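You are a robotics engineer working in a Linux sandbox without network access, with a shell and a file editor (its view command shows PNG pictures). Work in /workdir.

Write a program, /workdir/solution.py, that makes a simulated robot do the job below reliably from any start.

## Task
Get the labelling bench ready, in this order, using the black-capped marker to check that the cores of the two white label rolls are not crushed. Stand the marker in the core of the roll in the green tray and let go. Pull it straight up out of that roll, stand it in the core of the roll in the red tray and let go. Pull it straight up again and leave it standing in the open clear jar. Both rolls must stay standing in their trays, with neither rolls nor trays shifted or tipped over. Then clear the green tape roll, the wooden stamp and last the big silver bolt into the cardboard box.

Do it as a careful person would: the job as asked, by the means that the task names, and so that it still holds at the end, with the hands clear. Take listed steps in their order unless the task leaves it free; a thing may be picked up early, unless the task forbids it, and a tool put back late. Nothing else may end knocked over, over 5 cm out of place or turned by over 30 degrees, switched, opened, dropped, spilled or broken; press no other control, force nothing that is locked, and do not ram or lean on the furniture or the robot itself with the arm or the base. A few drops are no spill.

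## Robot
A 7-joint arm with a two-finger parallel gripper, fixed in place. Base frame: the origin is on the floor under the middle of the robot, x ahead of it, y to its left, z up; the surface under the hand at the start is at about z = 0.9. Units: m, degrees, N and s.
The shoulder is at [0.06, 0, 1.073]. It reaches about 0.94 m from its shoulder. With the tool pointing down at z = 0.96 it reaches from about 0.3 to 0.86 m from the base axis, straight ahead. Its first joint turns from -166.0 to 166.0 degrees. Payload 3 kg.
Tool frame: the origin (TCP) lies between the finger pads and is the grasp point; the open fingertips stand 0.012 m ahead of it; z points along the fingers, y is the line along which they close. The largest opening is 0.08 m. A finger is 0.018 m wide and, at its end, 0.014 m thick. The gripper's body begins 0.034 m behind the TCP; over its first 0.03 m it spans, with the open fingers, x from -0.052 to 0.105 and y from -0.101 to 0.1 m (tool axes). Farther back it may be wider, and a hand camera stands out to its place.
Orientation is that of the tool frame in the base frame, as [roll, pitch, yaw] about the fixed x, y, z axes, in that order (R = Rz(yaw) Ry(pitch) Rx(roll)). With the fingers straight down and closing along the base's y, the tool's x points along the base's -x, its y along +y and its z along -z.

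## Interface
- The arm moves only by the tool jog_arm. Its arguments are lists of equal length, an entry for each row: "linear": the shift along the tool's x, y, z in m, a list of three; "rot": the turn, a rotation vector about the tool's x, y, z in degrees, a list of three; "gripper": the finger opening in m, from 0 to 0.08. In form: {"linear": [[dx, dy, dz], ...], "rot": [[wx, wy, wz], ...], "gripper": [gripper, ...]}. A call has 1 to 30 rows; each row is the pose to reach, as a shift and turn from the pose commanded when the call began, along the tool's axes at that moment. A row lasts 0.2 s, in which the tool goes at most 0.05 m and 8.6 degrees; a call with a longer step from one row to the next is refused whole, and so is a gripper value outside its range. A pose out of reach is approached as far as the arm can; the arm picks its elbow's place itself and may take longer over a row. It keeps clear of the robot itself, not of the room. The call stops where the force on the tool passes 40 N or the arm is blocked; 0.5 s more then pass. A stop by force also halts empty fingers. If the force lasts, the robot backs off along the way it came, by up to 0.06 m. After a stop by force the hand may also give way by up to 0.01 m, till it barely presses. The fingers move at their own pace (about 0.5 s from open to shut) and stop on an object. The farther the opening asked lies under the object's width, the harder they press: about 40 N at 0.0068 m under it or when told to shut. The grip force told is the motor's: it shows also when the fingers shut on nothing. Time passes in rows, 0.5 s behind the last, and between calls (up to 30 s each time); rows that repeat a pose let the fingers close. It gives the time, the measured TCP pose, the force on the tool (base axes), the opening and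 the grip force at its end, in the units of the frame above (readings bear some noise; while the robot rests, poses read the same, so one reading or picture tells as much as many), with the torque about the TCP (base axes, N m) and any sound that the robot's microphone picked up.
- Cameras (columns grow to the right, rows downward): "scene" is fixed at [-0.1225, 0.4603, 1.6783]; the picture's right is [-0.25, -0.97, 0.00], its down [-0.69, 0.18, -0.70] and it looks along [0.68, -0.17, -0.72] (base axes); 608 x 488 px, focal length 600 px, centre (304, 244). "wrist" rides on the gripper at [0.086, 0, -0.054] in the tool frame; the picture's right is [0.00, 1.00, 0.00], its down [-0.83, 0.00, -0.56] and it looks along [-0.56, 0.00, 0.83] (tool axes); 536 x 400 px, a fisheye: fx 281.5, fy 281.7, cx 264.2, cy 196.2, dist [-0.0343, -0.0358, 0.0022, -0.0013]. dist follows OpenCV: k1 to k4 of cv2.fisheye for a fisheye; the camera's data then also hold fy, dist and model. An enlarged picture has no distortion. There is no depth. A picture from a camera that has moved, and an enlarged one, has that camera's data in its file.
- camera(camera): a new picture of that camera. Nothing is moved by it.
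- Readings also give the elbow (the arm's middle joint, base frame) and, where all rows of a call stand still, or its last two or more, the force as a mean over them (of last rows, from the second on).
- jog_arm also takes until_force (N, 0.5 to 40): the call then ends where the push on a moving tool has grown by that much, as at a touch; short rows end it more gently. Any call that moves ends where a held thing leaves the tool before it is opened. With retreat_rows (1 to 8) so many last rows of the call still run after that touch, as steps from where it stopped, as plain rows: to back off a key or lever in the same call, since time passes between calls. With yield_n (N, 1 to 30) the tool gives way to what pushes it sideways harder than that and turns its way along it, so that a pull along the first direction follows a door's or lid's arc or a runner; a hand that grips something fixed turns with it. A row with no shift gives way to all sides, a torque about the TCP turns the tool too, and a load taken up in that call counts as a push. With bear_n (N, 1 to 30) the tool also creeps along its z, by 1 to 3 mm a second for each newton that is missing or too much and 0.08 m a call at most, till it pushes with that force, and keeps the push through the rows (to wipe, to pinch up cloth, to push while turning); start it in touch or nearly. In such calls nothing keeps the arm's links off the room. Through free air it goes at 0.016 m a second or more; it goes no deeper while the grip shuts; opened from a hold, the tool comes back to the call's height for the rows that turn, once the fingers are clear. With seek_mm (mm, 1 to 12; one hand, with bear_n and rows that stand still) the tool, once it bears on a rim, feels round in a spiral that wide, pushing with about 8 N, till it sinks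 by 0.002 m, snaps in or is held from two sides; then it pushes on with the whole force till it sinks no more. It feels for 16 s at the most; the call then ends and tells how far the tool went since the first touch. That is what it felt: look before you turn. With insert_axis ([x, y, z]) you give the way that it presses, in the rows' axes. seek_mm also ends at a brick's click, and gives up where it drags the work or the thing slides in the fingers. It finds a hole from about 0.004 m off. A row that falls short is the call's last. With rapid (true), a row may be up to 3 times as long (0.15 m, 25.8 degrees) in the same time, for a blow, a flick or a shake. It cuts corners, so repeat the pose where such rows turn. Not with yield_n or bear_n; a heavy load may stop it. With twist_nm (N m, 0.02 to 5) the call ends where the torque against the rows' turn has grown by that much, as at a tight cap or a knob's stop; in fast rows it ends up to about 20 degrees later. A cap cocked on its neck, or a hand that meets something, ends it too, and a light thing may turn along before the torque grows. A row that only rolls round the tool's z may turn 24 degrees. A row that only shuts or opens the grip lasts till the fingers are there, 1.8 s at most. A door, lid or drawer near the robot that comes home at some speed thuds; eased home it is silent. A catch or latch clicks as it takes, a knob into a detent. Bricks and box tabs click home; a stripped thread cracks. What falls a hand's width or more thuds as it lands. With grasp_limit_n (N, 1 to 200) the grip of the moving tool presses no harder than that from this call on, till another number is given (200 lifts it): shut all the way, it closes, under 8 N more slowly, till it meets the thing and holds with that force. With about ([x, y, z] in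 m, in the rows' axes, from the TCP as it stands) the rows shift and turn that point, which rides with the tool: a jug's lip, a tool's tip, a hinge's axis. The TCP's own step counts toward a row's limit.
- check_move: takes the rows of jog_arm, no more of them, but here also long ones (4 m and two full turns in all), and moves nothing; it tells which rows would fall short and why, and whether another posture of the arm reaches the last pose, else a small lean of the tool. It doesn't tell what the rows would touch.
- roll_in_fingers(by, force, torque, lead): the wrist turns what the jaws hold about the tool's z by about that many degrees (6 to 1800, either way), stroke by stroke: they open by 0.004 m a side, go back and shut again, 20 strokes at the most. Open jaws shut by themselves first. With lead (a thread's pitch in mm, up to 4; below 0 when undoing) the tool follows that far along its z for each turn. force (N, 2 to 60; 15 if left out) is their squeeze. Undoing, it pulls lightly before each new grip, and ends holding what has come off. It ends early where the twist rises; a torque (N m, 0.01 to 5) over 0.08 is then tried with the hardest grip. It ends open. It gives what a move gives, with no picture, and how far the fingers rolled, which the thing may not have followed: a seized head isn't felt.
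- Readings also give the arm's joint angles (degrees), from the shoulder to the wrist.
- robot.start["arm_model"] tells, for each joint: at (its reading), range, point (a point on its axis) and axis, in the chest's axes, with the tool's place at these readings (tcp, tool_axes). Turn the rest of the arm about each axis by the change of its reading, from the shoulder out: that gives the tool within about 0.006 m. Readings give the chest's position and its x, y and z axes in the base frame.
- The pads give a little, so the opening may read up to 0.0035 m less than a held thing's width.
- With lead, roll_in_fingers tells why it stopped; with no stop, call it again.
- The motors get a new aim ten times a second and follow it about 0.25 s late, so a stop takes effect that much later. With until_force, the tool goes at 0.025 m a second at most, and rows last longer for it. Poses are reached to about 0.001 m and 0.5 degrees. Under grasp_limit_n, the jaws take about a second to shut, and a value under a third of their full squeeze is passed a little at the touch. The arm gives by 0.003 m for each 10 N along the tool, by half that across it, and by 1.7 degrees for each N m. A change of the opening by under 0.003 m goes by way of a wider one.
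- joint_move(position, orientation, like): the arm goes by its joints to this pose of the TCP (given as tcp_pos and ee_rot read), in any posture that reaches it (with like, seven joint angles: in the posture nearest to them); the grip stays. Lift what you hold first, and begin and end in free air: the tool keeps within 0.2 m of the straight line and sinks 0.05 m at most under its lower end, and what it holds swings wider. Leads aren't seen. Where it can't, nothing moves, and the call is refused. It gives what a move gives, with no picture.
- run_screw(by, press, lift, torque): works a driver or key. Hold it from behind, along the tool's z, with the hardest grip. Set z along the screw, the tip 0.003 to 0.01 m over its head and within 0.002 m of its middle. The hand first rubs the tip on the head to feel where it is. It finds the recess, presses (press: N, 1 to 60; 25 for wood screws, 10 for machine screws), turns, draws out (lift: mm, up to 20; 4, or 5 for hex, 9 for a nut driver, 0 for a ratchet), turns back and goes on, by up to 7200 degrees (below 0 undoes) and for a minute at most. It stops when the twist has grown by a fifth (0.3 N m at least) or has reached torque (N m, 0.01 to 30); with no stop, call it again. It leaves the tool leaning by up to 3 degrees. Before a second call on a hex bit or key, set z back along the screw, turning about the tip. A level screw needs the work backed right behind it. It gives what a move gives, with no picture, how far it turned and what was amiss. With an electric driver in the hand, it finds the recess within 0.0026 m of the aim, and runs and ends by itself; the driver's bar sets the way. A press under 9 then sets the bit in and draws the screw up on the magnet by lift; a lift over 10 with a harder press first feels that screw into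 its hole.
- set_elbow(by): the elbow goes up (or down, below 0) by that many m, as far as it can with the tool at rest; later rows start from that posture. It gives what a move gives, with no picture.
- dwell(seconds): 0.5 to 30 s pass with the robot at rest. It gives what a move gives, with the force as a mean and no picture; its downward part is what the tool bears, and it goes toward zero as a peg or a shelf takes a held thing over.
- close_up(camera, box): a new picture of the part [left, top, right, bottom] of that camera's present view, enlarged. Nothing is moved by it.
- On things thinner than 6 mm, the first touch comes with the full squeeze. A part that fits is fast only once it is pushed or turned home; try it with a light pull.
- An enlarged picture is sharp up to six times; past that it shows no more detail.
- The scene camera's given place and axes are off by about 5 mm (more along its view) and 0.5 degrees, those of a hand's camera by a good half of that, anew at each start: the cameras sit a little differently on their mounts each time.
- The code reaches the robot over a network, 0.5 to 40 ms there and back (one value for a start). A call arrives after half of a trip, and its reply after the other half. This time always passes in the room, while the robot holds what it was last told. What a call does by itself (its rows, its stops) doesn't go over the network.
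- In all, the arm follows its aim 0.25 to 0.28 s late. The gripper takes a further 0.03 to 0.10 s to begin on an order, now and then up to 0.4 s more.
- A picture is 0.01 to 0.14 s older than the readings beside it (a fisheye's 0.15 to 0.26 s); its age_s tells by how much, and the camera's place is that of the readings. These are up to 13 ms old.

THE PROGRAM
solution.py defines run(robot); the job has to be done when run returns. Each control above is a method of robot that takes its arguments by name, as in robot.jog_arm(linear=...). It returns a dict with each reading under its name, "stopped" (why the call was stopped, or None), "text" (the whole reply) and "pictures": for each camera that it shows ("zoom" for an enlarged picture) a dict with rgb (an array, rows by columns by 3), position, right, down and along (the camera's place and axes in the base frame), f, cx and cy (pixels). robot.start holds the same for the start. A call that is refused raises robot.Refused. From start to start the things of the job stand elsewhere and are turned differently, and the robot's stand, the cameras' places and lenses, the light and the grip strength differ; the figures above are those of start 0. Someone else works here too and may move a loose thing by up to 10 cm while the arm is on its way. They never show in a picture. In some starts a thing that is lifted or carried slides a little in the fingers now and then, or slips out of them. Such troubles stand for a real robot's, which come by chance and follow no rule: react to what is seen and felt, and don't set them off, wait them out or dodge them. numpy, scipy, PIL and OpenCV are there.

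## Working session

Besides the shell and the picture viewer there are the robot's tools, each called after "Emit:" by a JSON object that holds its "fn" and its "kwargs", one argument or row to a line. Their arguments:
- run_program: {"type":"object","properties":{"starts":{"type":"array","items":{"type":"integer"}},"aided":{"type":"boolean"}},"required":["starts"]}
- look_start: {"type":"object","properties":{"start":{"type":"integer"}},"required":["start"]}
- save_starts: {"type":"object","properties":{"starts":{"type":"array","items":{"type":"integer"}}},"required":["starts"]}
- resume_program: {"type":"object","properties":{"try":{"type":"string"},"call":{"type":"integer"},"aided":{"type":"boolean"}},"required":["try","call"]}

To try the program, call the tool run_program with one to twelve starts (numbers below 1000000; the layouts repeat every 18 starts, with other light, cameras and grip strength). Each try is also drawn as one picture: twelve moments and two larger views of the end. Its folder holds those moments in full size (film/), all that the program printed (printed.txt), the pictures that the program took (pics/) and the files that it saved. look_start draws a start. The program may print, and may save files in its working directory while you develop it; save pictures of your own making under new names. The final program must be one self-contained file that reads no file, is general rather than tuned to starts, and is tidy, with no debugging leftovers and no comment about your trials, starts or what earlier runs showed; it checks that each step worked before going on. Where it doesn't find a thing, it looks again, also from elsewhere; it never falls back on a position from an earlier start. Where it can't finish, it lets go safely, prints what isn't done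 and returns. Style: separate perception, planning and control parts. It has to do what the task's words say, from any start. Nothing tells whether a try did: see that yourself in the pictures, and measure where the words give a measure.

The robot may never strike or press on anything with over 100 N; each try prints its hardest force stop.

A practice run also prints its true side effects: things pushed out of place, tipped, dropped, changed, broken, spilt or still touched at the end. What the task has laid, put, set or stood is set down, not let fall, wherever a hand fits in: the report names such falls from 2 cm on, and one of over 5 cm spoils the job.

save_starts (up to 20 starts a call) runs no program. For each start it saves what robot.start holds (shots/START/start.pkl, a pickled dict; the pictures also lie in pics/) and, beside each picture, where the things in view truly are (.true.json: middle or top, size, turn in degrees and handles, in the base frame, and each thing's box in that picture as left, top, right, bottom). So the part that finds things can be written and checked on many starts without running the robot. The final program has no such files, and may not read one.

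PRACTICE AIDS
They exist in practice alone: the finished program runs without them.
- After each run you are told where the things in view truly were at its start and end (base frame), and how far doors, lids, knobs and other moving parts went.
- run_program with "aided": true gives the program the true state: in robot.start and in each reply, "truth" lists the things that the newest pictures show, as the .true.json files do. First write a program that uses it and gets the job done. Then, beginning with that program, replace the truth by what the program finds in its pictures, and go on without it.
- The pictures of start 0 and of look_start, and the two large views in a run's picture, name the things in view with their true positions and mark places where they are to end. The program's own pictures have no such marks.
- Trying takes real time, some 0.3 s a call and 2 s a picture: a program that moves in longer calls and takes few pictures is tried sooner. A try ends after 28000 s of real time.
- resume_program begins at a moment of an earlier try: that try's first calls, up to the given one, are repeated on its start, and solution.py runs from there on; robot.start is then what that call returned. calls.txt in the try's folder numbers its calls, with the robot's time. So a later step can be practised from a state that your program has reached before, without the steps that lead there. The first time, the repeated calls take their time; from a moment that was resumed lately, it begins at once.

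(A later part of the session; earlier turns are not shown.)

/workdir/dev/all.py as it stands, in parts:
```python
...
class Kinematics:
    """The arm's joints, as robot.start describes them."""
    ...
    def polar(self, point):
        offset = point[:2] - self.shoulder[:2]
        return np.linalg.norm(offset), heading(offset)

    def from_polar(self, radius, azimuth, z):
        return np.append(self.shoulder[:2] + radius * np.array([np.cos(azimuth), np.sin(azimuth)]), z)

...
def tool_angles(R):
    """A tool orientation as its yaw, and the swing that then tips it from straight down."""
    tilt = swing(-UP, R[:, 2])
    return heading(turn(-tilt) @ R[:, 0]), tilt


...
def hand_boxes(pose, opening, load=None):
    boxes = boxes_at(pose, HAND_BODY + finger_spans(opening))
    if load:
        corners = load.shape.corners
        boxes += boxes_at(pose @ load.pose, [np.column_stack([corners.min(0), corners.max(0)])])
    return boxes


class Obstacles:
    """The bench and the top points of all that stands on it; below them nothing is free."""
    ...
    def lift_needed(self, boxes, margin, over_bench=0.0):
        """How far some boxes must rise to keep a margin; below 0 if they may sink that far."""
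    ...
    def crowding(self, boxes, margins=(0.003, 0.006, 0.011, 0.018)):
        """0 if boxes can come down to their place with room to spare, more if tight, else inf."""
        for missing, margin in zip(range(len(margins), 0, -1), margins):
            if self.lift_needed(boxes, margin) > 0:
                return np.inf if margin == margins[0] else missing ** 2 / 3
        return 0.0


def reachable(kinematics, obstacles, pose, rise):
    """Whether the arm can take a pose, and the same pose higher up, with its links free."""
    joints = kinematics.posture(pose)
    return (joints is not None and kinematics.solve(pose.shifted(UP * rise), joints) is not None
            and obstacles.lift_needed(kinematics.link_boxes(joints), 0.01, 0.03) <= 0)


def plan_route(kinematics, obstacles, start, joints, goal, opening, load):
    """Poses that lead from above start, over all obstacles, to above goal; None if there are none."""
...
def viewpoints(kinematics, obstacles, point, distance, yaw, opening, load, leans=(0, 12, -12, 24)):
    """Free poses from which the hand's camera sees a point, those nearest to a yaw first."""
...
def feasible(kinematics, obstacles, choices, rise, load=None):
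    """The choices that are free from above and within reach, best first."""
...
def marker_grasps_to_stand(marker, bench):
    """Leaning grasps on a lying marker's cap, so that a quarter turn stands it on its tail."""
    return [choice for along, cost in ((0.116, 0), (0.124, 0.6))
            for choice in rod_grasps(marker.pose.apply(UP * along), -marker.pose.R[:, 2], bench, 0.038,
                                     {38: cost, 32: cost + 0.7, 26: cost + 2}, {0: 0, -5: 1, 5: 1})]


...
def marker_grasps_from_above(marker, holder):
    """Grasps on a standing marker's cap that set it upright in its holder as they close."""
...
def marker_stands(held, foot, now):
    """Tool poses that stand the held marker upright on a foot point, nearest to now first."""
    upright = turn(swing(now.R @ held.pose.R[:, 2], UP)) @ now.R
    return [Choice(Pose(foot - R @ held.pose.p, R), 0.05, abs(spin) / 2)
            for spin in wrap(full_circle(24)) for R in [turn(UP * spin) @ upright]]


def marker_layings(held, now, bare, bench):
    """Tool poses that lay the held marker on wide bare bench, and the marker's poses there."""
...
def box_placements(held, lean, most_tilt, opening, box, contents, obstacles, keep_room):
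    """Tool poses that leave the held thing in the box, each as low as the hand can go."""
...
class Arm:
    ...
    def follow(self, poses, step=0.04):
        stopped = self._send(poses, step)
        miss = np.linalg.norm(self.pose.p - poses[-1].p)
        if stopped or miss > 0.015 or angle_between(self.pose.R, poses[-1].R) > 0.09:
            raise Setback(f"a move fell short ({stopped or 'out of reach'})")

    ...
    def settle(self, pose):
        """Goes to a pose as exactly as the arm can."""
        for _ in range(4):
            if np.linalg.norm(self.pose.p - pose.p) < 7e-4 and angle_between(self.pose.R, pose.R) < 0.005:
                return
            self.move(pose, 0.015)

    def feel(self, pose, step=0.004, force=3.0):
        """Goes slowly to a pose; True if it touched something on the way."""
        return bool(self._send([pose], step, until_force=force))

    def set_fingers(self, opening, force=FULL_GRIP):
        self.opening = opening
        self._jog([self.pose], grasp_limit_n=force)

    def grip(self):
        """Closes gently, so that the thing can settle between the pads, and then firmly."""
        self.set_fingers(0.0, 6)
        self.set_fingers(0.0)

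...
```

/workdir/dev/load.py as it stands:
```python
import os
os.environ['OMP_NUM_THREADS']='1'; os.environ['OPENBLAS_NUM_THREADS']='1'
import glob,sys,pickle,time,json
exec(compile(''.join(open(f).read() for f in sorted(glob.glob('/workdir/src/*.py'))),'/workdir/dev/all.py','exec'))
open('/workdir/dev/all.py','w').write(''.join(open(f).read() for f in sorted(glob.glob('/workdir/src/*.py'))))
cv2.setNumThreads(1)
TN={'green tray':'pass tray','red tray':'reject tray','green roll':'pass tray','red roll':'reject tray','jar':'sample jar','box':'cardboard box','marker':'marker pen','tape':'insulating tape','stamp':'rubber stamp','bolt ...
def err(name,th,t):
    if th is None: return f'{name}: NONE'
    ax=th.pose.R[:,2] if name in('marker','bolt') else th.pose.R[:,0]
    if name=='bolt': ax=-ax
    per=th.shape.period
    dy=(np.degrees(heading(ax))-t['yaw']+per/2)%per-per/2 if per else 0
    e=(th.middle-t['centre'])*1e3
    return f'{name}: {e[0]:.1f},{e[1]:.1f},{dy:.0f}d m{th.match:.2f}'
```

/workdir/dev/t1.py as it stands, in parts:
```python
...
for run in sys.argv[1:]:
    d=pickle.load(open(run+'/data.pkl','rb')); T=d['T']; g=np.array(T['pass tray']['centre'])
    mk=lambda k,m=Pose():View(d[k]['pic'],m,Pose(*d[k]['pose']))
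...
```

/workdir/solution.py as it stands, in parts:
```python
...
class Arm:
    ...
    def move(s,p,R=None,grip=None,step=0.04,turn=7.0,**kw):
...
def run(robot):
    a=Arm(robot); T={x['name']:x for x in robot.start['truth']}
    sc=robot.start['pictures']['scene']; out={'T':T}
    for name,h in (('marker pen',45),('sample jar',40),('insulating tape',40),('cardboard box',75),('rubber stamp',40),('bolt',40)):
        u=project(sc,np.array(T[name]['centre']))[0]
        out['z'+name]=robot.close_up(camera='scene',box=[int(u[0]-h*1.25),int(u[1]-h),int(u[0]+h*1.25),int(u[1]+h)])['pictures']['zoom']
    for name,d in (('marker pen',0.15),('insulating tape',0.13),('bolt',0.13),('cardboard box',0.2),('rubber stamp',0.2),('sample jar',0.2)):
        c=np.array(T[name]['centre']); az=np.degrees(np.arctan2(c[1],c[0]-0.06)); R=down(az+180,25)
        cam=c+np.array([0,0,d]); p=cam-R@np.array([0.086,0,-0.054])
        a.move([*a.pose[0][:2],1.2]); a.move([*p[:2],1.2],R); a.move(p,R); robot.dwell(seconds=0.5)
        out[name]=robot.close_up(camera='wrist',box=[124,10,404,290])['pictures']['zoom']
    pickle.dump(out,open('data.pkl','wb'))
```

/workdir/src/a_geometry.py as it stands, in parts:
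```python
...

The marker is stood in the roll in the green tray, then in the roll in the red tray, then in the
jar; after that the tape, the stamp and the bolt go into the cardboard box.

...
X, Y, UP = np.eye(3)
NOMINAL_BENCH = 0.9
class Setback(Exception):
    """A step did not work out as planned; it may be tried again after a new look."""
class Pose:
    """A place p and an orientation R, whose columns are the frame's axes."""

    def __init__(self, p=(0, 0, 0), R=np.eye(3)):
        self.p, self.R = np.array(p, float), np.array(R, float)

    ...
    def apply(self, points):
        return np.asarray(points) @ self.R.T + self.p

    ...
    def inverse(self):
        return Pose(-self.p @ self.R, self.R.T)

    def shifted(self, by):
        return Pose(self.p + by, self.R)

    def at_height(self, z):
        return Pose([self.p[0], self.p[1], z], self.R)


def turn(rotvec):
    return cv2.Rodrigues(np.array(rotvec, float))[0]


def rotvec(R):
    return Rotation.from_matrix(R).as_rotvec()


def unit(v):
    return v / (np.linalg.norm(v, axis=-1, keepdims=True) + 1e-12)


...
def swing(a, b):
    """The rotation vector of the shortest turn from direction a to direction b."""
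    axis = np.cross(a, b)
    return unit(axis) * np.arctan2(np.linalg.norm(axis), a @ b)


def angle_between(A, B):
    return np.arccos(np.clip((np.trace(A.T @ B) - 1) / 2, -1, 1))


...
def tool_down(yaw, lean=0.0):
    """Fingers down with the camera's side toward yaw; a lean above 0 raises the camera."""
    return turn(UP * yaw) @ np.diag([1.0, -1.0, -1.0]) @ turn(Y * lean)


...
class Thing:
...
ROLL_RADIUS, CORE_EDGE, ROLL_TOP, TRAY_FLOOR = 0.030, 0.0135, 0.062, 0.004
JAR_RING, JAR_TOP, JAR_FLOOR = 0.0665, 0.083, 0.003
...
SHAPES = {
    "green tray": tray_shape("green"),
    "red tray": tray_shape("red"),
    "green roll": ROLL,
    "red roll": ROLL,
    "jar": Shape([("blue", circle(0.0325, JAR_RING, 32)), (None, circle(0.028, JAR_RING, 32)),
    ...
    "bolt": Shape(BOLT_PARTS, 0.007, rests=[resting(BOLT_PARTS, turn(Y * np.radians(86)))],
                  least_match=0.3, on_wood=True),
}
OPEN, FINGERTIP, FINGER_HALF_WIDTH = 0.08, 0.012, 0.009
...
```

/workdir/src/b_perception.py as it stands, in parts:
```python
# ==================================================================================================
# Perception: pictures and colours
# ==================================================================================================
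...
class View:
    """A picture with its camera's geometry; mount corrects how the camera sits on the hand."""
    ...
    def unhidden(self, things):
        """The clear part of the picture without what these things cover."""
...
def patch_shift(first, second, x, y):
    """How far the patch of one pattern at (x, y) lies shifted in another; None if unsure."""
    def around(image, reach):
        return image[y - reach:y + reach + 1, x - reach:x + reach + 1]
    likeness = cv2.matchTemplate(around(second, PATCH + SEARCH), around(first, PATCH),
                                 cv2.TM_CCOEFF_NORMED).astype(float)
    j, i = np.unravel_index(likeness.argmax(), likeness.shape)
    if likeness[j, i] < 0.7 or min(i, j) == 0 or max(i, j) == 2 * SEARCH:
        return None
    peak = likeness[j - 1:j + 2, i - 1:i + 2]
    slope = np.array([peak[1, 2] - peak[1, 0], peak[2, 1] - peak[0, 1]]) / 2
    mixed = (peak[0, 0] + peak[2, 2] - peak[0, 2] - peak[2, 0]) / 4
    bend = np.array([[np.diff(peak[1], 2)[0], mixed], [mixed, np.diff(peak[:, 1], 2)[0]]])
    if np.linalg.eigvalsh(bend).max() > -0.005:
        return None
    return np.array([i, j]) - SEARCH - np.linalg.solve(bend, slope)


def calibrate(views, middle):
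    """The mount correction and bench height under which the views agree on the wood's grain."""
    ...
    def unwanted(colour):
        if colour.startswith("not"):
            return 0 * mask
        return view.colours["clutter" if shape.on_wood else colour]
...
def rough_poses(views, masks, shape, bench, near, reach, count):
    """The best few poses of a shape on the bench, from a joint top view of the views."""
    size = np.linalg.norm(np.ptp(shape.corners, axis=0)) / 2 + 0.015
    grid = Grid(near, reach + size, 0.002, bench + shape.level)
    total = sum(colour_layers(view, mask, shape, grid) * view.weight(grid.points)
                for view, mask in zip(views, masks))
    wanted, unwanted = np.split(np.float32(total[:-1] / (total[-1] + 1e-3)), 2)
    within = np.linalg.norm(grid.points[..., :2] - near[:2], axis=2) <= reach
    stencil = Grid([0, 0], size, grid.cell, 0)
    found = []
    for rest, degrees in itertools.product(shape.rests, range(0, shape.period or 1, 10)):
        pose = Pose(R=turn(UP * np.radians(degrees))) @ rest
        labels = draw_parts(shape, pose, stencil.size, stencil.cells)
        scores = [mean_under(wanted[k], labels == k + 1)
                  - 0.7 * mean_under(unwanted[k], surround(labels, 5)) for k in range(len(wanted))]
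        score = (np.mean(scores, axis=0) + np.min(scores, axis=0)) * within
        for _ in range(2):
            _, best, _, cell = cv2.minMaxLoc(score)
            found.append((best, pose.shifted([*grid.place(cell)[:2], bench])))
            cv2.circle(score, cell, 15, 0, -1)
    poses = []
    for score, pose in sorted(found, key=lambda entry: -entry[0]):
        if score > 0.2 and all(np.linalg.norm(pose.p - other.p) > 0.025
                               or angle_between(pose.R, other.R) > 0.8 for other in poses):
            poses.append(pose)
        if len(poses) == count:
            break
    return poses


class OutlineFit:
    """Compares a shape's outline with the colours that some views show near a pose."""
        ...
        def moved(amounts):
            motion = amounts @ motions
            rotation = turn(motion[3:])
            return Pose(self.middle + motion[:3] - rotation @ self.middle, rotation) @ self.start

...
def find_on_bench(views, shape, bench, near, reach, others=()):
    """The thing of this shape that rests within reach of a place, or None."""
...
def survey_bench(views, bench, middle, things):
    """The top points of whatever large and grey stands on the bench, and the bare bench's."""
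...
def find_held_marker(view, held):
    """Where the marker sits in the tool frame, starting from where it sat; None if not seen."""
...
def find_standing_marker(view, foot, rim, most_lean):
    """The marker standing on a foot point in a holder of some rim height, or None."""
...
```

View /workdir/pics/a.png

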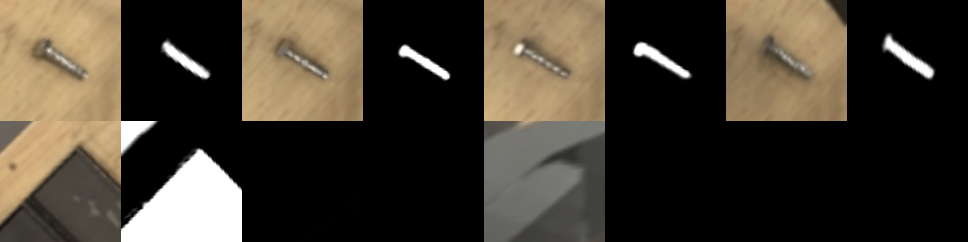

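```bash
cd /workdir; python3 - <<'EOF'
p='src/b_perception.py'; s=open(p).read()
s=s.replace('''    wanted, unwanted = np.split(np.float32(total[:-1] / (total[-1] + 1e-3)), 2)
''','''    wanted, unwanted = np.split(np.float32(total[:-1] / (total[-1] + 1e-3)), 2)
    unwanted[:, total[-1] < 0.1] = 0.7
''')
s=s.replace('''            return None
        return np.min(sums[:, 0] / sums[:, 1] - 0.7 * sums[:, 2] / (sums[:, 3] + 1e-12))''','''            return None
        return np.min(sums[:, 0] / sums[:, 1] - 0.7 * sums[:, 2] / (sums[:, 3] + 1e-12))''')
open(p,'w').write(s)
p='src/a_geometry.py'; s=open(p).read()
s=s.replace("least_match=0.3, on_wood=True","least_match=0.38, on_wood=True")
open(p,'w').write(s)
EOF
cat > src/e_job.py <<'EOF'
# ==================================================================================================
# The job: what is known of the bench
# ==================================================================================================

class World:
    """The things on the bench as they were last seen."""

    def __init__(self):
        self.mount, self.bench = Pose(), NOMINAL_BENCH
        self.things = {}
        self.furniture = self.bare = np.zeros((0, 3))

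    def __getitem__(self, name):
        if name not in self.things:
            raise Setback(f"the {name} was not found")
        return self.things[name]

    def others(self, name):
        """The things that can hide the named one."""
        own_pair = {name, name.replace("roll", "tray"), name.replace("tray", "roll")}
        return [thing for other, thing in self.things.items() if other not in own_pair]

    def obstacles(self, without=()):
        tops = [thing.top for name, thing in self.things.items() if name not in without]
        return Obstacles(self.bench, np.vstack(tops + [self.furniture]))

    def search(self, name, views, near, reach):
        """Looks for a thing in some views, and notes it if it is found."""
        thing = find_on_bench(views, SHAPES[name], self.bench, near, reach, self.others(name))
        if thing:
            self.things[name] = thing
        return thing

    def search_all(self, names, views, middle):
        for name in names:
            tray = self.things.get(name.replace("roll", "tray")) if "roll" in name else None
            if tray:
                self.search(name, views, tray.middle, 0.03)
            elif "roll" not in name:
                self.search(name, views, middle, 0.55)

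    def track(self, names, view):
        """Follows up those of the things that a view does not show where they were."""
        for name in names:
            thing = self.things[name]
            if np.linalg.norm(thing.middle - view.camera.p) < 0.45:
                fit = OutlineFit([view], [view.unhidden(self.others(name))], thing.shape, thing.pose)
                match = fit.match(thing.pose)
                if match is not None and match < thing.shape.least_match:
                    self.search(name, [view], thing.middle, 0.13)


# ==================================================================================================
# The job: its steps
# ==================================================================================================

SURVEY_HEIGHT = 1.26
# Radius, degrees from the middle of the work, the camera's side from outward, lean.
SURVEY = [(0.46, 30, 180, 0), (0.48, 0, 180, 0), (0.52, -27, 180, 0), (0.66, -14, 270, 12),
          (0.64, 20, 110, 12)]
WIDER_SURVEY = [(0.45, 55, 180, 0), (0.42, 15, 180, 25), (0.42, -15, 180, 25), (0.5, -55, 180, 0)]
HOLDERS = {"green roll": (TRAY_FLOOR, ROLL_TOP, 0.2), "red roll": (TRAY_FLOOR, ROLL_TOP, 0.2),
           "jar": (JAR_FLOOR, JAR_TOP, 0.56)}       # floor, rim and the most that the marker can lean
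GRASPS = {"tape": tape_grasps, "stamp": stamp_grasps, "bolt": bolt_grasps}
WIDTHS = {"marker": (0.011, 0.024), "tape": (0.008, 0.020), "stamp": (0.024, 0.038),
          "bolt": (0.005, 0.014)}
MOST_TILT = {"tape": np.radians(21), "stamp": 0, "bolt": np.radians(30)}
TRIES = 6


class Job:
    def __init__(self, robot):
        self.arm, self.kinematics, self.world = Arm(robot), Kinematics(robot.start), World()
        self.azimuth = self.work_azimuth(View(robot.start["pictures"]["scene"]))
        self.held_name = self.held = None       # the thing in the fingers, posed in the tool frame
        self.marker_in = None
        self.boxed = []

    def steps(self):
        return ([(f"stand the marker in the {name}", functools.partial(self.stand_marker, name))
                 for name in HOLDERS]
                + [(f"put the {name} in the box", functools.partial(self.put_in_box, name))
                   for name in GRASPS])

    # ---- getting about and looking

    def travel(self, goal):
        """Goes to a pose over all obstacles; False if no way was found."""
        path = plan_route(self.kinematics, self.world.obstacles(), self.arm.pose, self.arm.joints,
                          goal, self.arm.width, self.held)
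        if path is None:
            return False
        if path[0].p[2] > self.arm.pose.p[2] + 0.002:
            self.arm.move(path[0])
        self.arm.follow(path[1:])
        if path[-1].p[2] > goal.p[2] + 0.002:
            self.arm.move(goal)
        return True

    def travel_to_any(self, poses, what):
        for pose in itertools.islice(poses, 12):
            if self.travel(pose):
                return pose
        raise Setback(f"there is no free way to {what}")

    def look(self):
        """A view from here; the things in it that have been moved are followed up."""
        view = self.arm.look(self.world.mount)
        if self.held:
            view.clear = view.unhidden([Thing(self.held.shape, view.tool @ self.held.pose)])
        standing = ["marker"] if self.marker_in else []
        self.world.track([name for name in self.world.things if name not in self.boxed + standing], view)
        return view

    def look_at(self, point, distance=0.2, yaw=None, **options):
        yaw = tool_angles(self.arm.pose.R)[0] if yaw is None else yaw
        self.travel_to_any(viewpoints(self.kinematics, self.world.obstacles(), point, distance, yaw,
                                      self.arm.width, self.held, **options), "a viewpoint")
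        return self.look()

    def outward_yaw(self, point):
        """The yaw with which the camera looks away from the robot at a point."""
        return self.kinematics.polar(point)[1] + np.pi

    def work_azimuth(self, scene):
        """The direction from the robot in which the scene camera shows the trays and the box."""
        middle = self.kinematics.from_polar(0.3, self.kinematics.polar(self.arm.pose.p)[1], 0)
        seen = [find_on_bench([scene], SHAPES[name], NOMINAL_BENCH, middle, 0.75)
                for name in ("red tray", "box")]
        azimuths = [self.kinematics.polar(thing.middle)[1] for thing in seen if thing]
        return np.mean(azimuths or [self.kinematics.polar(self.arm.pose.p)[1]])

    def views_from_above(self, stations):
        if self.arm.pose.p[2] < SURVEY_HEIGHT and not self.world.things:
            self.arm.move(self.arm.pose.at_height(SURVEY_HEIGHT))
        views = []
        for radius, offset, side, lean in stations:
            azimuth = self.azimuth + np.radians(offset)
            if self.travel(Pose(self.kinematics.from_polar(radius, azimuth, SURVEY_HEIGHT),
                                tool_down(azimuth + np.radians(side), np.radians(lean)))):
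                views.append(self.arm.look(self.world.mount))
        return views

    def recalibrate(self, views, middle):
        self.world.mount, self.world.bench = calibrate(views, middle)
        for view in views:
            view.camera = view.given @ self.world.mount

    def survey(self):
        """Finds all the things and the furniture, and how the camera sits on the hand."""
        world, middle = self.world, self.kinematics.from_polar(0.62, self.azimuth, 0)
        views = self.views_from_above(SURVEY)
        self.recalibrate(views, middle)
        world.search_all(SHAPES, views, middle)
        missing = [name for name in SHAPES if name not in world.things]
        if missing:
            views += self.views_from_above(WIDER_SURVEY)
            world.search_all(missing, views, middle)
        world.furniture, world.bare = survey_bench(views, world.bench, middle, world.things.values())
        roll = world["green roll"].middle
        close = [self.look_at(roll, 0.24, self.outward_yaw(roll) + np.radians(side), leans=leans)
                 for side, leans in ((-80, (24, 12)), (0, (-12, 0)), (110, (24, 12)))]
        self.recalibrate(views + close, middle)
        for name, thing in list(world.things.items()):
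            world.search(name, views + close, thing.middle, 0.02)
        world.furniture, world.bare = survey_bench(views + close, world.bench, middle,
                                                   world.things.values())

    def find_again(self, name):
        """Looks for a thing round where it was, and then over the whole bench."""
        last = self.world.things.pop(name, None)
        if last:
            views = [self.look_at(last.middle, 0.33, self.outward_yaw(last.middle) + side)
                     for side in (-0.9, 0.9)]
            if self.world.search(name, views, last.middle, 0.25):
                return
        views, middle = [], self.kinematics.from_polar(0.62, self.azimuth, 0)
        for stations in (SURVEY, WIDER_SURVEY):
            views += self.views_from_above(stations)
            self.world.search_all([name], views, middle)
            if name in self.world.things:
                return
        raise Setback(f"the {name} was not found")

    def measure(self, name, view):
        """Measures a thing anew in a close view; tells how far it is from where it was."""
        before = self.world[name]
        for reach in (0.02, 0.13):
            thing = self.world.search(name, [view], before.middle, reach)
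            if thing:
                return np.linalg.norm(thing.middle - before.middle)
        self.find_again(name)
        return np.inf

    # ---- taking hold and letting go

    def close_on(self, name):
        self.arm.grip()
        low, high = WIDTHS[name]
        if not low < self.arm.width < high:
            raise Setback(f"the fingers closed to {self.arm.width:.3f} m, not on the {name}")
        thing = self.world.things.pop(name)
        self.held_name, self.held = name, Thing(thing.shape, self.arm.pose.inverse() @ thing.pose)

    def check_hold(self):
        if self.arm.width < WIDTHS[self.held_name][0]:
            raise Setback(f"the {self.held_name} has slipped out of the fingers")

    def let_go(self, opening):
        self.world.things[self.held_name] = Thing(self.held.shape, self.arm.pose @ self.held.pose)
        self.held_name = self.held = None
        self.arm.set_fingers(opening)

    def pick(self, name, plan):
        """Takes a thing off the bench by the first of plan()'s grasps; False if there is none."""
        if name not in self.world.things:
            self.find_again(name)
        self.arm.set_fingers(OPEN)
        middle = self.world[name].middle
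        self.measure(name, self.look_at(middle, 0.2, self.outward_yaw(middle)))
        for _ in range(4):
            grasp = next((grasp for grasp in itertools.islice(plan(), 8)
                          if self.travel(grasp.pose.shifted(UP * HOVER))), None)
            if grasp is None:
                return False
            before = self.world[name]
            self.measure(name, self.look())
            if not same_place(before, self.world[name]):
                continue
            pose = grasp.pose.shifted((self.world[name].middle - before.middle) * [1, 1, 0])
            if self.world.obstacles([name]).lift_needed(hand_boxes(pose, grasp.opening), 0.001) > 0.001:
                continue
            self.arm.set_fingers(grasp.opening)
            self.come_down(pose)
            self.close_on(name)
            self.arm.rise(0.04)
            self.check_hold()
            return True
        raise Setback(f"the {name} does not stay in place")

    def come_down(self, pose):
        self.arm.move(pose.shifted(UP * 0.03), 0.02)
        self.arm.settle(pose.shifted(UP * 0.03))
        if self.arm.feel(pose):
            if self.arm.pose.p[2] > pose.p[2] + 0.003:
                raise Setback("the fingers met something on their way down")
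            self.arm.rise(0.001)

    # ---- the marker

    def grasps(self, name, choices, rise=HOVER):
        return feasible(self.kinematics, self.world.obstacles([name]), choices, rise)

    def take_lying_marker(self):
        def planner(grasps):
            return lambda: self.grasps("marker", grasps(self.world["marker"], self.world.bench))

        for _ in range(2):
            if self.pick("marker", planner(marker_grasps_to_stand)):
                return
            if not self.pick("marker", planner(marker_grasps_to_shift)):
                break
            self.lay_marker_in_the_open()
        raise Setback("there is no free way to take hold of the marker")

    def lay_marker_in_the_open(self):
        obstacles, bench = self.world.obstacles(), self.world.bench
        for pose, marker in marker_layings(self.held, self.arm.pose, self.world.bare, bench):
            best = next(feasible(self.kinematics, obstacles, marker_grasps_to_stand(marker, bench)[:1], HOVER), None)
            if (best and best.cost == 0 and obstacles.crowding(hand_boxes(pose, 0.04, self.held)) == 0
                    and self.travel(pose.shifted(UP * 0.03))):
                self.check_hold()
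                self.arm.feel(pose.shifted(-UP * 0.001), 0.002)
                self.let_go(0.04)
                self.arm.rise(HOVER)
                return
        raise Setback("there is no free place to lay the marker")

    def foot(self, holder):
        return np.append(self.world[holder].pose.p[:2], self.world.bench + HOLDERS[holder][0])

    def see_marker_in(self, holder):
        """Whether the marker stands in a holder; notes where it is if so."""
        _, rim, most_lean = HOLDERS[holder]
        for side in (0, 1.2):
            foot = self.foot(holder)
            view = self.look_at(foot + UP * 0.09, 0.2, self.outward_yaw(foot) + side, leans=(0, -12))
            marker = find_standing_marker(view, self.foot(holder), rim, most_lean)
            if marker:
                self.world.things["marker"], self.marker_in = marker, holder
                return True
        return False

    def pull_marker_out(self):
        holder = self.marker_in
        _, rim, most_lean = HOLDERS[holder]
        choices = marker_grasps_from_above(self.world["marker"], self.world[holder])
        for choice in choices:
            choice.cost += angle_between(choice.pose.R, self.arm.pose.R) / 2
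        hover = self.travel_to_any((choice.pose.shifted(UP * 0.045) for choice in
                                    self.grasps("marker", choices, 0.12)), "the marker's cap")
        marker = find_standing_marker(self.look(), self.foot(holder), rim, most_lean)
        if marker is None:
            raise Setback(f"the marker is no longer in the {holder}")
        self.world.things["marker"] = marker
        grasp = min(marker_grasps_from_above(marker, self.world[holder]),
                    key=lambda choice: angle_between(choice.pose.R, hover.R))
        self.come_down(grasp.pose)
        self.close_on("marker")
        self.centre_held_marker()
        if self.arm.feel(self.arm.pose.shifted(UP * (rim + 0.015)), 0.005, 6):
            raise Setback(f"the marker did not come out of the {holder}")
        self.marker_in = None
        self.check_hold()

    def centre_held_marker(self):
        """The pads have brought the marker into the plane midway between them."""
        axis = self.held.pose.R[:, 2]
        R = turn(swing(axis, unit(axis * [1, 0, 1]))) @ self.held.pose.R
        self.held = Thing(self.held.shape, Pose(self.held.pose.p * [1, 0, 1], R))

    def measure_held_marker(self):
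        """Measures how the marker sits in the fingers; tells how far its tail has moved."""
        view = self.arm.look(self.world.mount)
        self.check_hold()
        pose = find_held_marker(view, self.held.pose)
        if pose is None:
            raise Setback("the marker cannot be made out in the fingers")
        before, self.held = self.held, Thing(self.held.shape, pose)
        return np.linalg.norm(pose.p - before.pose.p)

    def bring_marker_over(self, holder):
        """Brings the marker upright over a holder, after a look at the holder from beside it."""
        rise = HOLDERS[holder][1] - HOLDERS[holder][0] + 0.05
        for _ in range(3):
            obstacles = self.world.obstacles()
            stands = feasible(self.kinematics, obstacles,
                              marker_stands(self.held, self.foot(holder), self.arm.pose), rise)
            self.travel_to_any((stand.pose.shifted(UP * rise - 0.03 * side * stand.pose.R[:, 1]
                                                   - 0.04 * stand.pose.R[:, 2] * [1, 1, 0])
                                for stand in stands for side in (1, -1)), f"the {holder}")
            self.measure_held_marker()
            before = self.world[holder]
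            self.measure(holder, self.look())
            if same_place(before, self.world[holder]):
                return
        raise Setback(f"the {holder} does not stay in place")

    def stand_marker(self, holder):
        if self.held is None and self.marker_in:
            self.pull_marker_out()
        elif self.held is None:
            self.take_lying_marker()
            self.centre_held_marker()
        self.measure_held_marker()
        self.bring_marker_over(holder)
        floor, rim, _ = HOLDERS[holder]

        def tail_at(height):
            return min(marker_stands(self.held, self.foot(holder) + UP * (height - floor), self.arm.pose),
                       key=lambda stand: stand.cost).pose

        for _ in range(4):
            self.arm.settle(tail_at(rim + 0.01))
            if self.measure_held_marker() < 0.001:
                break
        self.arm.settle(tail_at(rim + 0.01))
        if self.arm.feel(tail_at(rim - 0.008), 0.0015, 2) or self.arm.feel(tail_at(floor + 0.008)):
            raise Setback(f"the marker met something on its way into the {holder}")
        self.arm.feel(tail_at(floor - 0.004), 0.001, 2)
        self.check_hold()
        self.let_go(0.05)
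        self.marker_in = holder
        self.arm.rise(0.05)
        self.arm.set_fingers(OPEN)
        if not self.see_marker_in(holder):
            raise Setback(f"the marker is not seen standing in the {holder}")

    # ---- the box

    def placements(self, name, held, lean):
        world = self.world
        opening = WIDTHS[name][1] + 0.005
        obstacles = world.obstacles([name])
        for choice, fall in box_placements(held, lean, MOST_TILT[name], opening, world["box"],
                                           [world[other] for other in self.boxed], obstacles,
                                           name == "tape"):
            if fall < 0.046 and reachable(self.kinematics, obstacles, choice.pose, 0.12 - fall):
                yield choice, fall

    def grasps_for_box(self, name):
        """Grasps on a thing, ranked also by how well they let the hand leave it in the box."""
        thing, ranked, known = self.world[name], [], {}
        for grasp in self.grasps(name, GRASPS[name](thing, self.world.bench), 0.11):
            held = Thing(thing.shape, grasp.pose.inverse() @ thing.pose)
            kind = tuple(np.round(np.append(held.middle * 100, held.pose.R[:, 0] * (name == "stamp")) * 4))
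            if kind not in known:
                if len(known) == 10 and ranked:
                    break
                best = next(self.placements(name, held, lean_of(grasp.pose.R)), None)
                known[kind] = best[0].cost if best else None
            if known[kind] is not None:
                ranked.append((grasp.cost + known[kind], grasp))
        return [grasp for _, grasp in sorted(ranked, key=lambda entry: entry[0])]

    def put_in_box(self, name):
        if self.held is None:
            if not self.pick(name, lambda: self.grasps_for_box(name)):
                raise Setback(f"there is no free way to take hold of the {name}")
            self.carry_lean = lean_of(self.arm.pose.R)
        for _ in range(3):
            for choice, fall in itertools.islice(self.placements(name, self.held, self.carry_lean), 12):
                if self.travel(choice.pose.shifted(UP * (0.11 - fall))):
                    break
            else:
                raise Setback(f"there is no free way into the box for the {name}")
            self.check_hold()
            before = self.world["box"]
            self.measure("box", self.look())
            if same_place(before, self.world["box"]):
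                break
        else:
            raise Setback("the box does not stay in place")
        print("place", name, fall, choice.cost)
        pose = choice.pose.shifted((self.world["box"].middle - before.middle) * [1, 1, 0])
        self.arm.settle(pose.shifted(UP * (0.095 - fall)))
        touched = self.arm.feel(pose.shifted(UP * 0.008)) or self.arm.feel(pose.shifted(-UP * 0.002 * (fall < 0.002)), 0.001, 2)
        self.check_hold()
        self.let_go(choice.opening)
        self.boxed.append(name)
        dropped = self.world[name]
        self.world.things[name] = Thing(dropped.shape, dropped.pose.shifted(-UP * fall))
        self.arm.rise(0.07)
        self.look()


def lean_of(R):
    return np.arcsin(R[2, 0])


def same_place(before, after):
    ends = [thing.pose.apply(thing.shape.corners) for thing in (before, after)]
    turned = cKDTree(ends[0]).query(ends[1])[0].max() > 0.012
    return np.linalg.norm(before.middle - after.middle) < 0.006 and not turned


def run(robot):
    job = Job(robot)
    job.survey()
    for words, step in job.steps():
        step()
        print("done:", words)
EOF
cat > dev/hooks.py <<'EOF'


# ---- DEV HOOKS
import time as _time, pickle as _pickle, traceback as _tb
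_TN={'green tray':'pass tray','red tray':'reject tray','green roll':'pass tray','red roll':'reject tray','jar':'sample jar','box':'cardboard box','marker':'marker pen','tape':'insulating tape','stamp':'rubber stamp','bolt':'bolt'}
_LOG=[]; _TR={}; _N=[0]; _t0=_time.time(); _CK=[0]
def _log(*a): _LOG.append(f'[{_N[0]} {_CK[0]:.0f}s] '+' '.join(str(x) for x in a))
class _Robot:
    def __init__(s,r): s._r=r; s.start=r.start; s.Refused=r.Refused; s._note(r.start)
    def _note(s,o):
        for x in o.get('truth',[]) or []:
            if x['name'] in _TN.values():
                old=_TR.get(x['name'])
                if old and np.linalg.norm(np.subtract(old['centre'],x['centre']))>0.0015 and x['name']!=_TN.get(_JOB[0].held_name if _JOB else None): _log('TRUTH moved',x['name'],old['centre'],x['centre'],x.get('yaw'),x.get('tilt'))
                _TR[x['name']]=x
    def __getattr__(s,k):
        f=getattr(s._r,k)
        def g(**kw):
            o=f(**kw); _N[0]+=1; s._note(o); _CK[0]=o.get('clock',_CK[0])
            if o.get('stopped'): _log('STOP',k,o['stopped'],o.get('tcp_pos'),o.get('contact_force'))
            for l in o['text'].split('\n'):
                if 'sound' in l or 'heard' in l: _log('SOUND',l)
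            return o
        return g
_JOB=[]; _VIEWS=[]
def _err(name,th):
    t=_TR.get(_TN[name])
    if th is None: return f'{name}:NONE'
    if t is None: return f'{name}:{th.middle.round(3)} m{th.match:.2f}'
    e=(th.middle-t['centre'])*1e3
    return f'{name}:{e[0]:.1f},{e[1]:.1f},{e[2]:.1f} m{th.match:.2f}'
def _wrap(cls,name,after=None,before=None):
    f=getattr(cls,name)
    def g(s,*a,**k):
        if before: before(s,*a,**k)
        r=f(s,*a,**k)
        if after: after(s,r,*a,**k)
        return r
    setattr(cls,name,g)
def _pose(s): return f'p{s.arm.pose.p.round(4)} yaw{np.degrees(tool_angles(s.arm.pose.R)[0]):.0f} lean{np.degrees(np.arcsin(s.arm.pose.R[2,0])):.0f} q{np.degrees(s.arm.joints).round().astype(int)} w{s.arm.width}'
_wrap(Job,'__init__',lambda s,r,*a:_JOB.append(s))
_wrap(Job,'survey',lambda s,r:_log('survey',(s.world.mount.p*1e3).round(1),np.degrees(rotvec(s.world.mount.R)).round(2),round(s.world.bench,4),' | '.join(_err(n,s.world.things.get(n)) for n in SHAPES)))
_wrap(Job,'measure',lambda s,r,n,*a:_log('measure',_err(n,s.world.things.get(n))))
_wrap(Job,'find_again',before=lambda s,n,*a:_log('FIND AGAIN',n))
_wrap(Job,'close_on',lambda s,r,n:_log('holding',n,_pose(s)))
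_wrap(Job,'let_go',before=lambda s,*a:_log('let go',s.held_name,_pose(s),s.arm.reading['contact_force'],'low z',round((s.arm.pose@s.held.pose).apply(s.held.shape.corners)[:,2].min(),4)))
_wrap(Job,'measure_held_marker',lambda s,r,*a:_log(f'held moved {r*1e3:.1f}',(s.held.pose.p*1e3).round(1),s.held.pose.R[:,2].round(3),_err('marker',Thing(s.held.shape,s.arm.pose@s.held.pose,_SH[0])),_TR.get('marker pen',{}).get('tilt')))
_wrap(Job,'see_marker_in',lambda s,r,h:_log('see in',h,r,_err('marker',s.world.things.get('marker')),'lean',np.degrees(np.arccos(s.world.things['marker'].pose.R[2,2])).round(1) if r else None,_TR.get('marker pen',{}).get('tilt')))
_wrap(Arm,'look',lambda s,v,*a:_VIEWS.append(dict(n=_N[0],rgb=v.rgb,given=(v.given.p,v.given.R),tool=(v.tool.p,v.tool.R),opening=v.opening,focal=v.focal,centre=v.centre,dist=v.fisheye,truth=dict(_TR),held=(_JOB[0].held_name,_JOB[0].held.pose.p,_JOB[0].held.pose.R) if _JOB[0].held else None)))
_SH=[0]; _fm=fit_marker
def fit_marker(*a,**k):
    r=_fm(*a,**k); _SH[0]=r[1]; return r
_si=Setback.__init__
def _sinit(s,*a): _si(s,*a); _log('SETBACK',*a)
Setback.__init__=_sinit
_run=run; _print=print
def print(*a): _log(*a)
def run(robot):
    try: _run(_Robot(robot))
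    except Exception: _log('CRASH',_tb.format_exc()[-1500:]); _print('CRASH')
    open('log.txt','w').write('\n'.join(_LOG)+f'\nreal {_time.time()-_t0:.0f}s cpu {_time.process_time():.0f}s\n')
    w=_JOB[0].world if _JOB else None
    if w: _pickle.dump(dict(views=_VIEWS,mount=(w.mount.p,w.mount.R),bench=w.bench,furniture=w.furniture,bare=w.bare,azimuth=_JOB[0].azimuth,start={k:v for k,v in robot.start.items()}),open('views.pkl','wb'))
EOF
cat > build.sh <<'EOF'
#!/bin/bash
cd /workdir
if [ "$1" = final ]; then cat src/*.py > solution.py; else cat src/*.py dev/hooks.py > solution.py; fi
python3 -c "import ast;ast.parse(open('solution.py').read())"
EOF
chmod +x build.sh; ./build.sh; python3 dev/t1.py runs/004_start3 | grep bolt
```

```text
bolt: -431.4,305.9,106d m0.48 3.2 | bolt: 3.3,1.9,2d m0.67
```

Emit:
{"fn": "run_program", "kwargs": {
  "starts": [0],
  "aided": true
}}

```text
start 0: the program ran to its end; ended at 135 s after 43 calls; force stops 0; side effects: marker is still touched; picture: runs/006_start0/film.png
truly, at the start (base frame, m): marker pen middle [0.41, 0.31, 0.909], turned -132.0 degrees; pass tray middle [0.552, 0.438, 0.914], turned -135.0 degrees; table stand middle [-0.605, -1.644, 0.37], turned -135.0 degrees; reject tray middle [0.453, 0.537, 0.914], turned -135.0 degrees; sample jar middle [0.366, 0.574, 0.941], turned -135.0 degrees; insulating tape middle [0.575, 0.291, 0.909], turned -128.0 degrees; cardboard box middle [0.633, 0.149, 0.944], turned 57.0 degrees; rubber stamp middle [0.793, 0.226, 0.939], turned -44.0 degrees; bolt middle [0.674, 0.414, 0.909], turned -155.0 degrees; label roll middle [0.552, 0.438, 0.933], turned -135.0 degrees; label roll middle [0.453, 0.537, 0.933], turned -135.0 degrees
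truly, at the end (base frame, m): marker pen middle [0.41, 0.31, 0.95], turned -132.0 degrees; pass tray middle [0.552, 0.438, 0.914], turned -135.0 degrees; table stand middle [-0.605, -1.644, 0.37], turned -135.0 degrees; reject tray middle [0.453, 0.537, 0.914], turned -135.0 degrees; sample jar middle [0.366, 0.574, 0.941], turned -135.0 degrees; insulating tape middle [0.575, 0.291, 0.909], turned -128.0 degrees; cardboard box middle [0.633, 0.149, 0.944], turned 57.0 degrees; rubber stamp middle [0.793, 0.226, 0.939], turned -44.0 degrees; bolt middle [0.674, 0.414, 0.909], turned -155.0 degrees; label roll middle [0.552, 0.438, 0.933], turned -135.0 degrees; label roll middle [0.453, 0.537, 0.933], turned -135.0 degrees; right workbench drawer middle [0.589, 0.335, 0.778], slid to 0.0 (shut 0.0, open 0.415); jar lid middle [0.587, 0.586, 0.907], turned 49.0 degrees; print button middle [0.37, 0.684, 0.976], slid to -0.0 (shut 0.0, open 0.002); ink pad middle [0.17, 0.622, 0.908], turned -135.0 degrees; cable tie middle [0.741, 0.03, 0.902], turned -45.0 degrees
truly, parts that move: print button slides from 0 (shut) to 2 (open) mm: -0 at the start, -0 to -0 on the way, -0 at the end; top middle fixings cabinet drawer slides from 0 (shut) to 125 (open) mm: 0 at the start, 0 to 0 on the way, 0 at the end; top left fixings cabinet drawer slides from 0 (shut) to 125 (open) mm: 0 at the start, 0 to 0 on the way, 0 at the end; printer lid turns from 0 (shut) to 105 (open) degrees: -0 at the start, -0 to -0 on the way, -0 at the end; right workbench drawer slides from 0 (shut) to 415 (open) mm: 0 at the start, 0 to 0 on the way, 0 at the end; middle left fixings cabinet drawer slides from 0 (shut) to 125 (open) mm: 0 at the start, 0 to 0 on the way, 0 at the end
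CRASH
```

```bash
cd /workdir && cat runs/006_start0/log.txt | tail -50 && ls runs/006_start0 runs/006_start0/pics && wc -l src/* dev/*
```

```text
[24 84s] survey [ 0.2 -0.5 -5. ] [ 0.09  0.11 -0.03] 0.9016 green tray:-0.3,0.7,1.6 m0.82 | red tray:-2.9,3.9,1.6 m0.83 | green roll:-0.7,-0.3,18.6 m0.65 | red roll:-0.8,-0.5,18.6 m0.78 | jar:0.5,0.1,2.1 m0.56 | box:1.6,-0.4,1.6 m0.89 | marker:-1.6,-4.1,1.6 m0.59 | tape:0.2,-0.8,2.1 m0.69 | stamp:0.2,-0.2,2.3 m0.81 | bolt:-0.0,-1.5,0.0 m0.66
[28 107s] measure marker:-0.0,-2.3,1.6 m0.83
[32 111s] measure marker:0.5,-1.8,1.6 m0.83
[36 124s] measure marker:-1.6,-2.9,1.6 m0.68
[42 134s] holding marker p[0.4054 0.3029 0.9157] yaw48 lean-0 q[  57    0  -16  145    0   35 -186] w0.0156
[43 135s] SETBACK there is no free place to lay the marker
[43 135s] CRASH Traceback (most recent call last):
  File "solution.py", line 1648, in run
    try: _run(_Robot(robot))
         ~~~~^^^^^^^^^^^^^^^
  File "solution.py", line 1588, in run
    step()
    ~~~~^^
  File "solution.py", line 1490, in stand_marker
    self.take_lying_marker()
    ~~~~~~~~~~~~~~~~~~~~~~^^
  File "solution.py", line 1400, in take_lying_marker
    self.lay_marker_in_the_open()
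    ~~~~~~~~~~~~~~~~~~~~~~~~~~~^^
  File "solution.py", line 1414, in lay_marker_in_the_open
    raise Setback("there is no free place to lay the marker")
<run_path>.Setback: there is no free place to lay the marker

real 130s cpu 66s
runs/006_start0:
calls.txt
film
film.png
log.txt
pics
printed.txt
solution.py
views.pkl

runs/006_start0/pics:
000_scene.json
000_scene.png
000_wrist.json
000_wrist.png
004_wrist.json
004_wrist.png
008_wrist.json
008_wrist.png
011_wrist.json
011_wrist.png
015_wrist.json
015_wrist.png
019_wrist.json
019_wrist.png
023_wrist.json
023_wrist.png
027_wrist.json
027_wrist.png
031_wrist.json
031_wrist.png
037_wrist.json
037_wrist.png
041_wrist.json
041_wrist.png
046_wrist.json
046_wrist.png
   259 src/a_geometry.py
   458 src/b_perception.py
   329 src/c_planning.py
    91 src/d_control.py
   452 src/e_job.py
  1589 dev/all.py
    30 dev/base.py
    12 dev/c2.py
    83 dev/cal.py
    42 dev/collect.py
    30 dev/colstat.py
    63 dev/hooks.py
    15 dev/load.py
    26 dev/meas.py
    19 dev/meas2.py
    26 dev/meas3.py
    12 dev/mont.py
    23 dev/t1.py
    17 dev/t2.py
  3576 total
```

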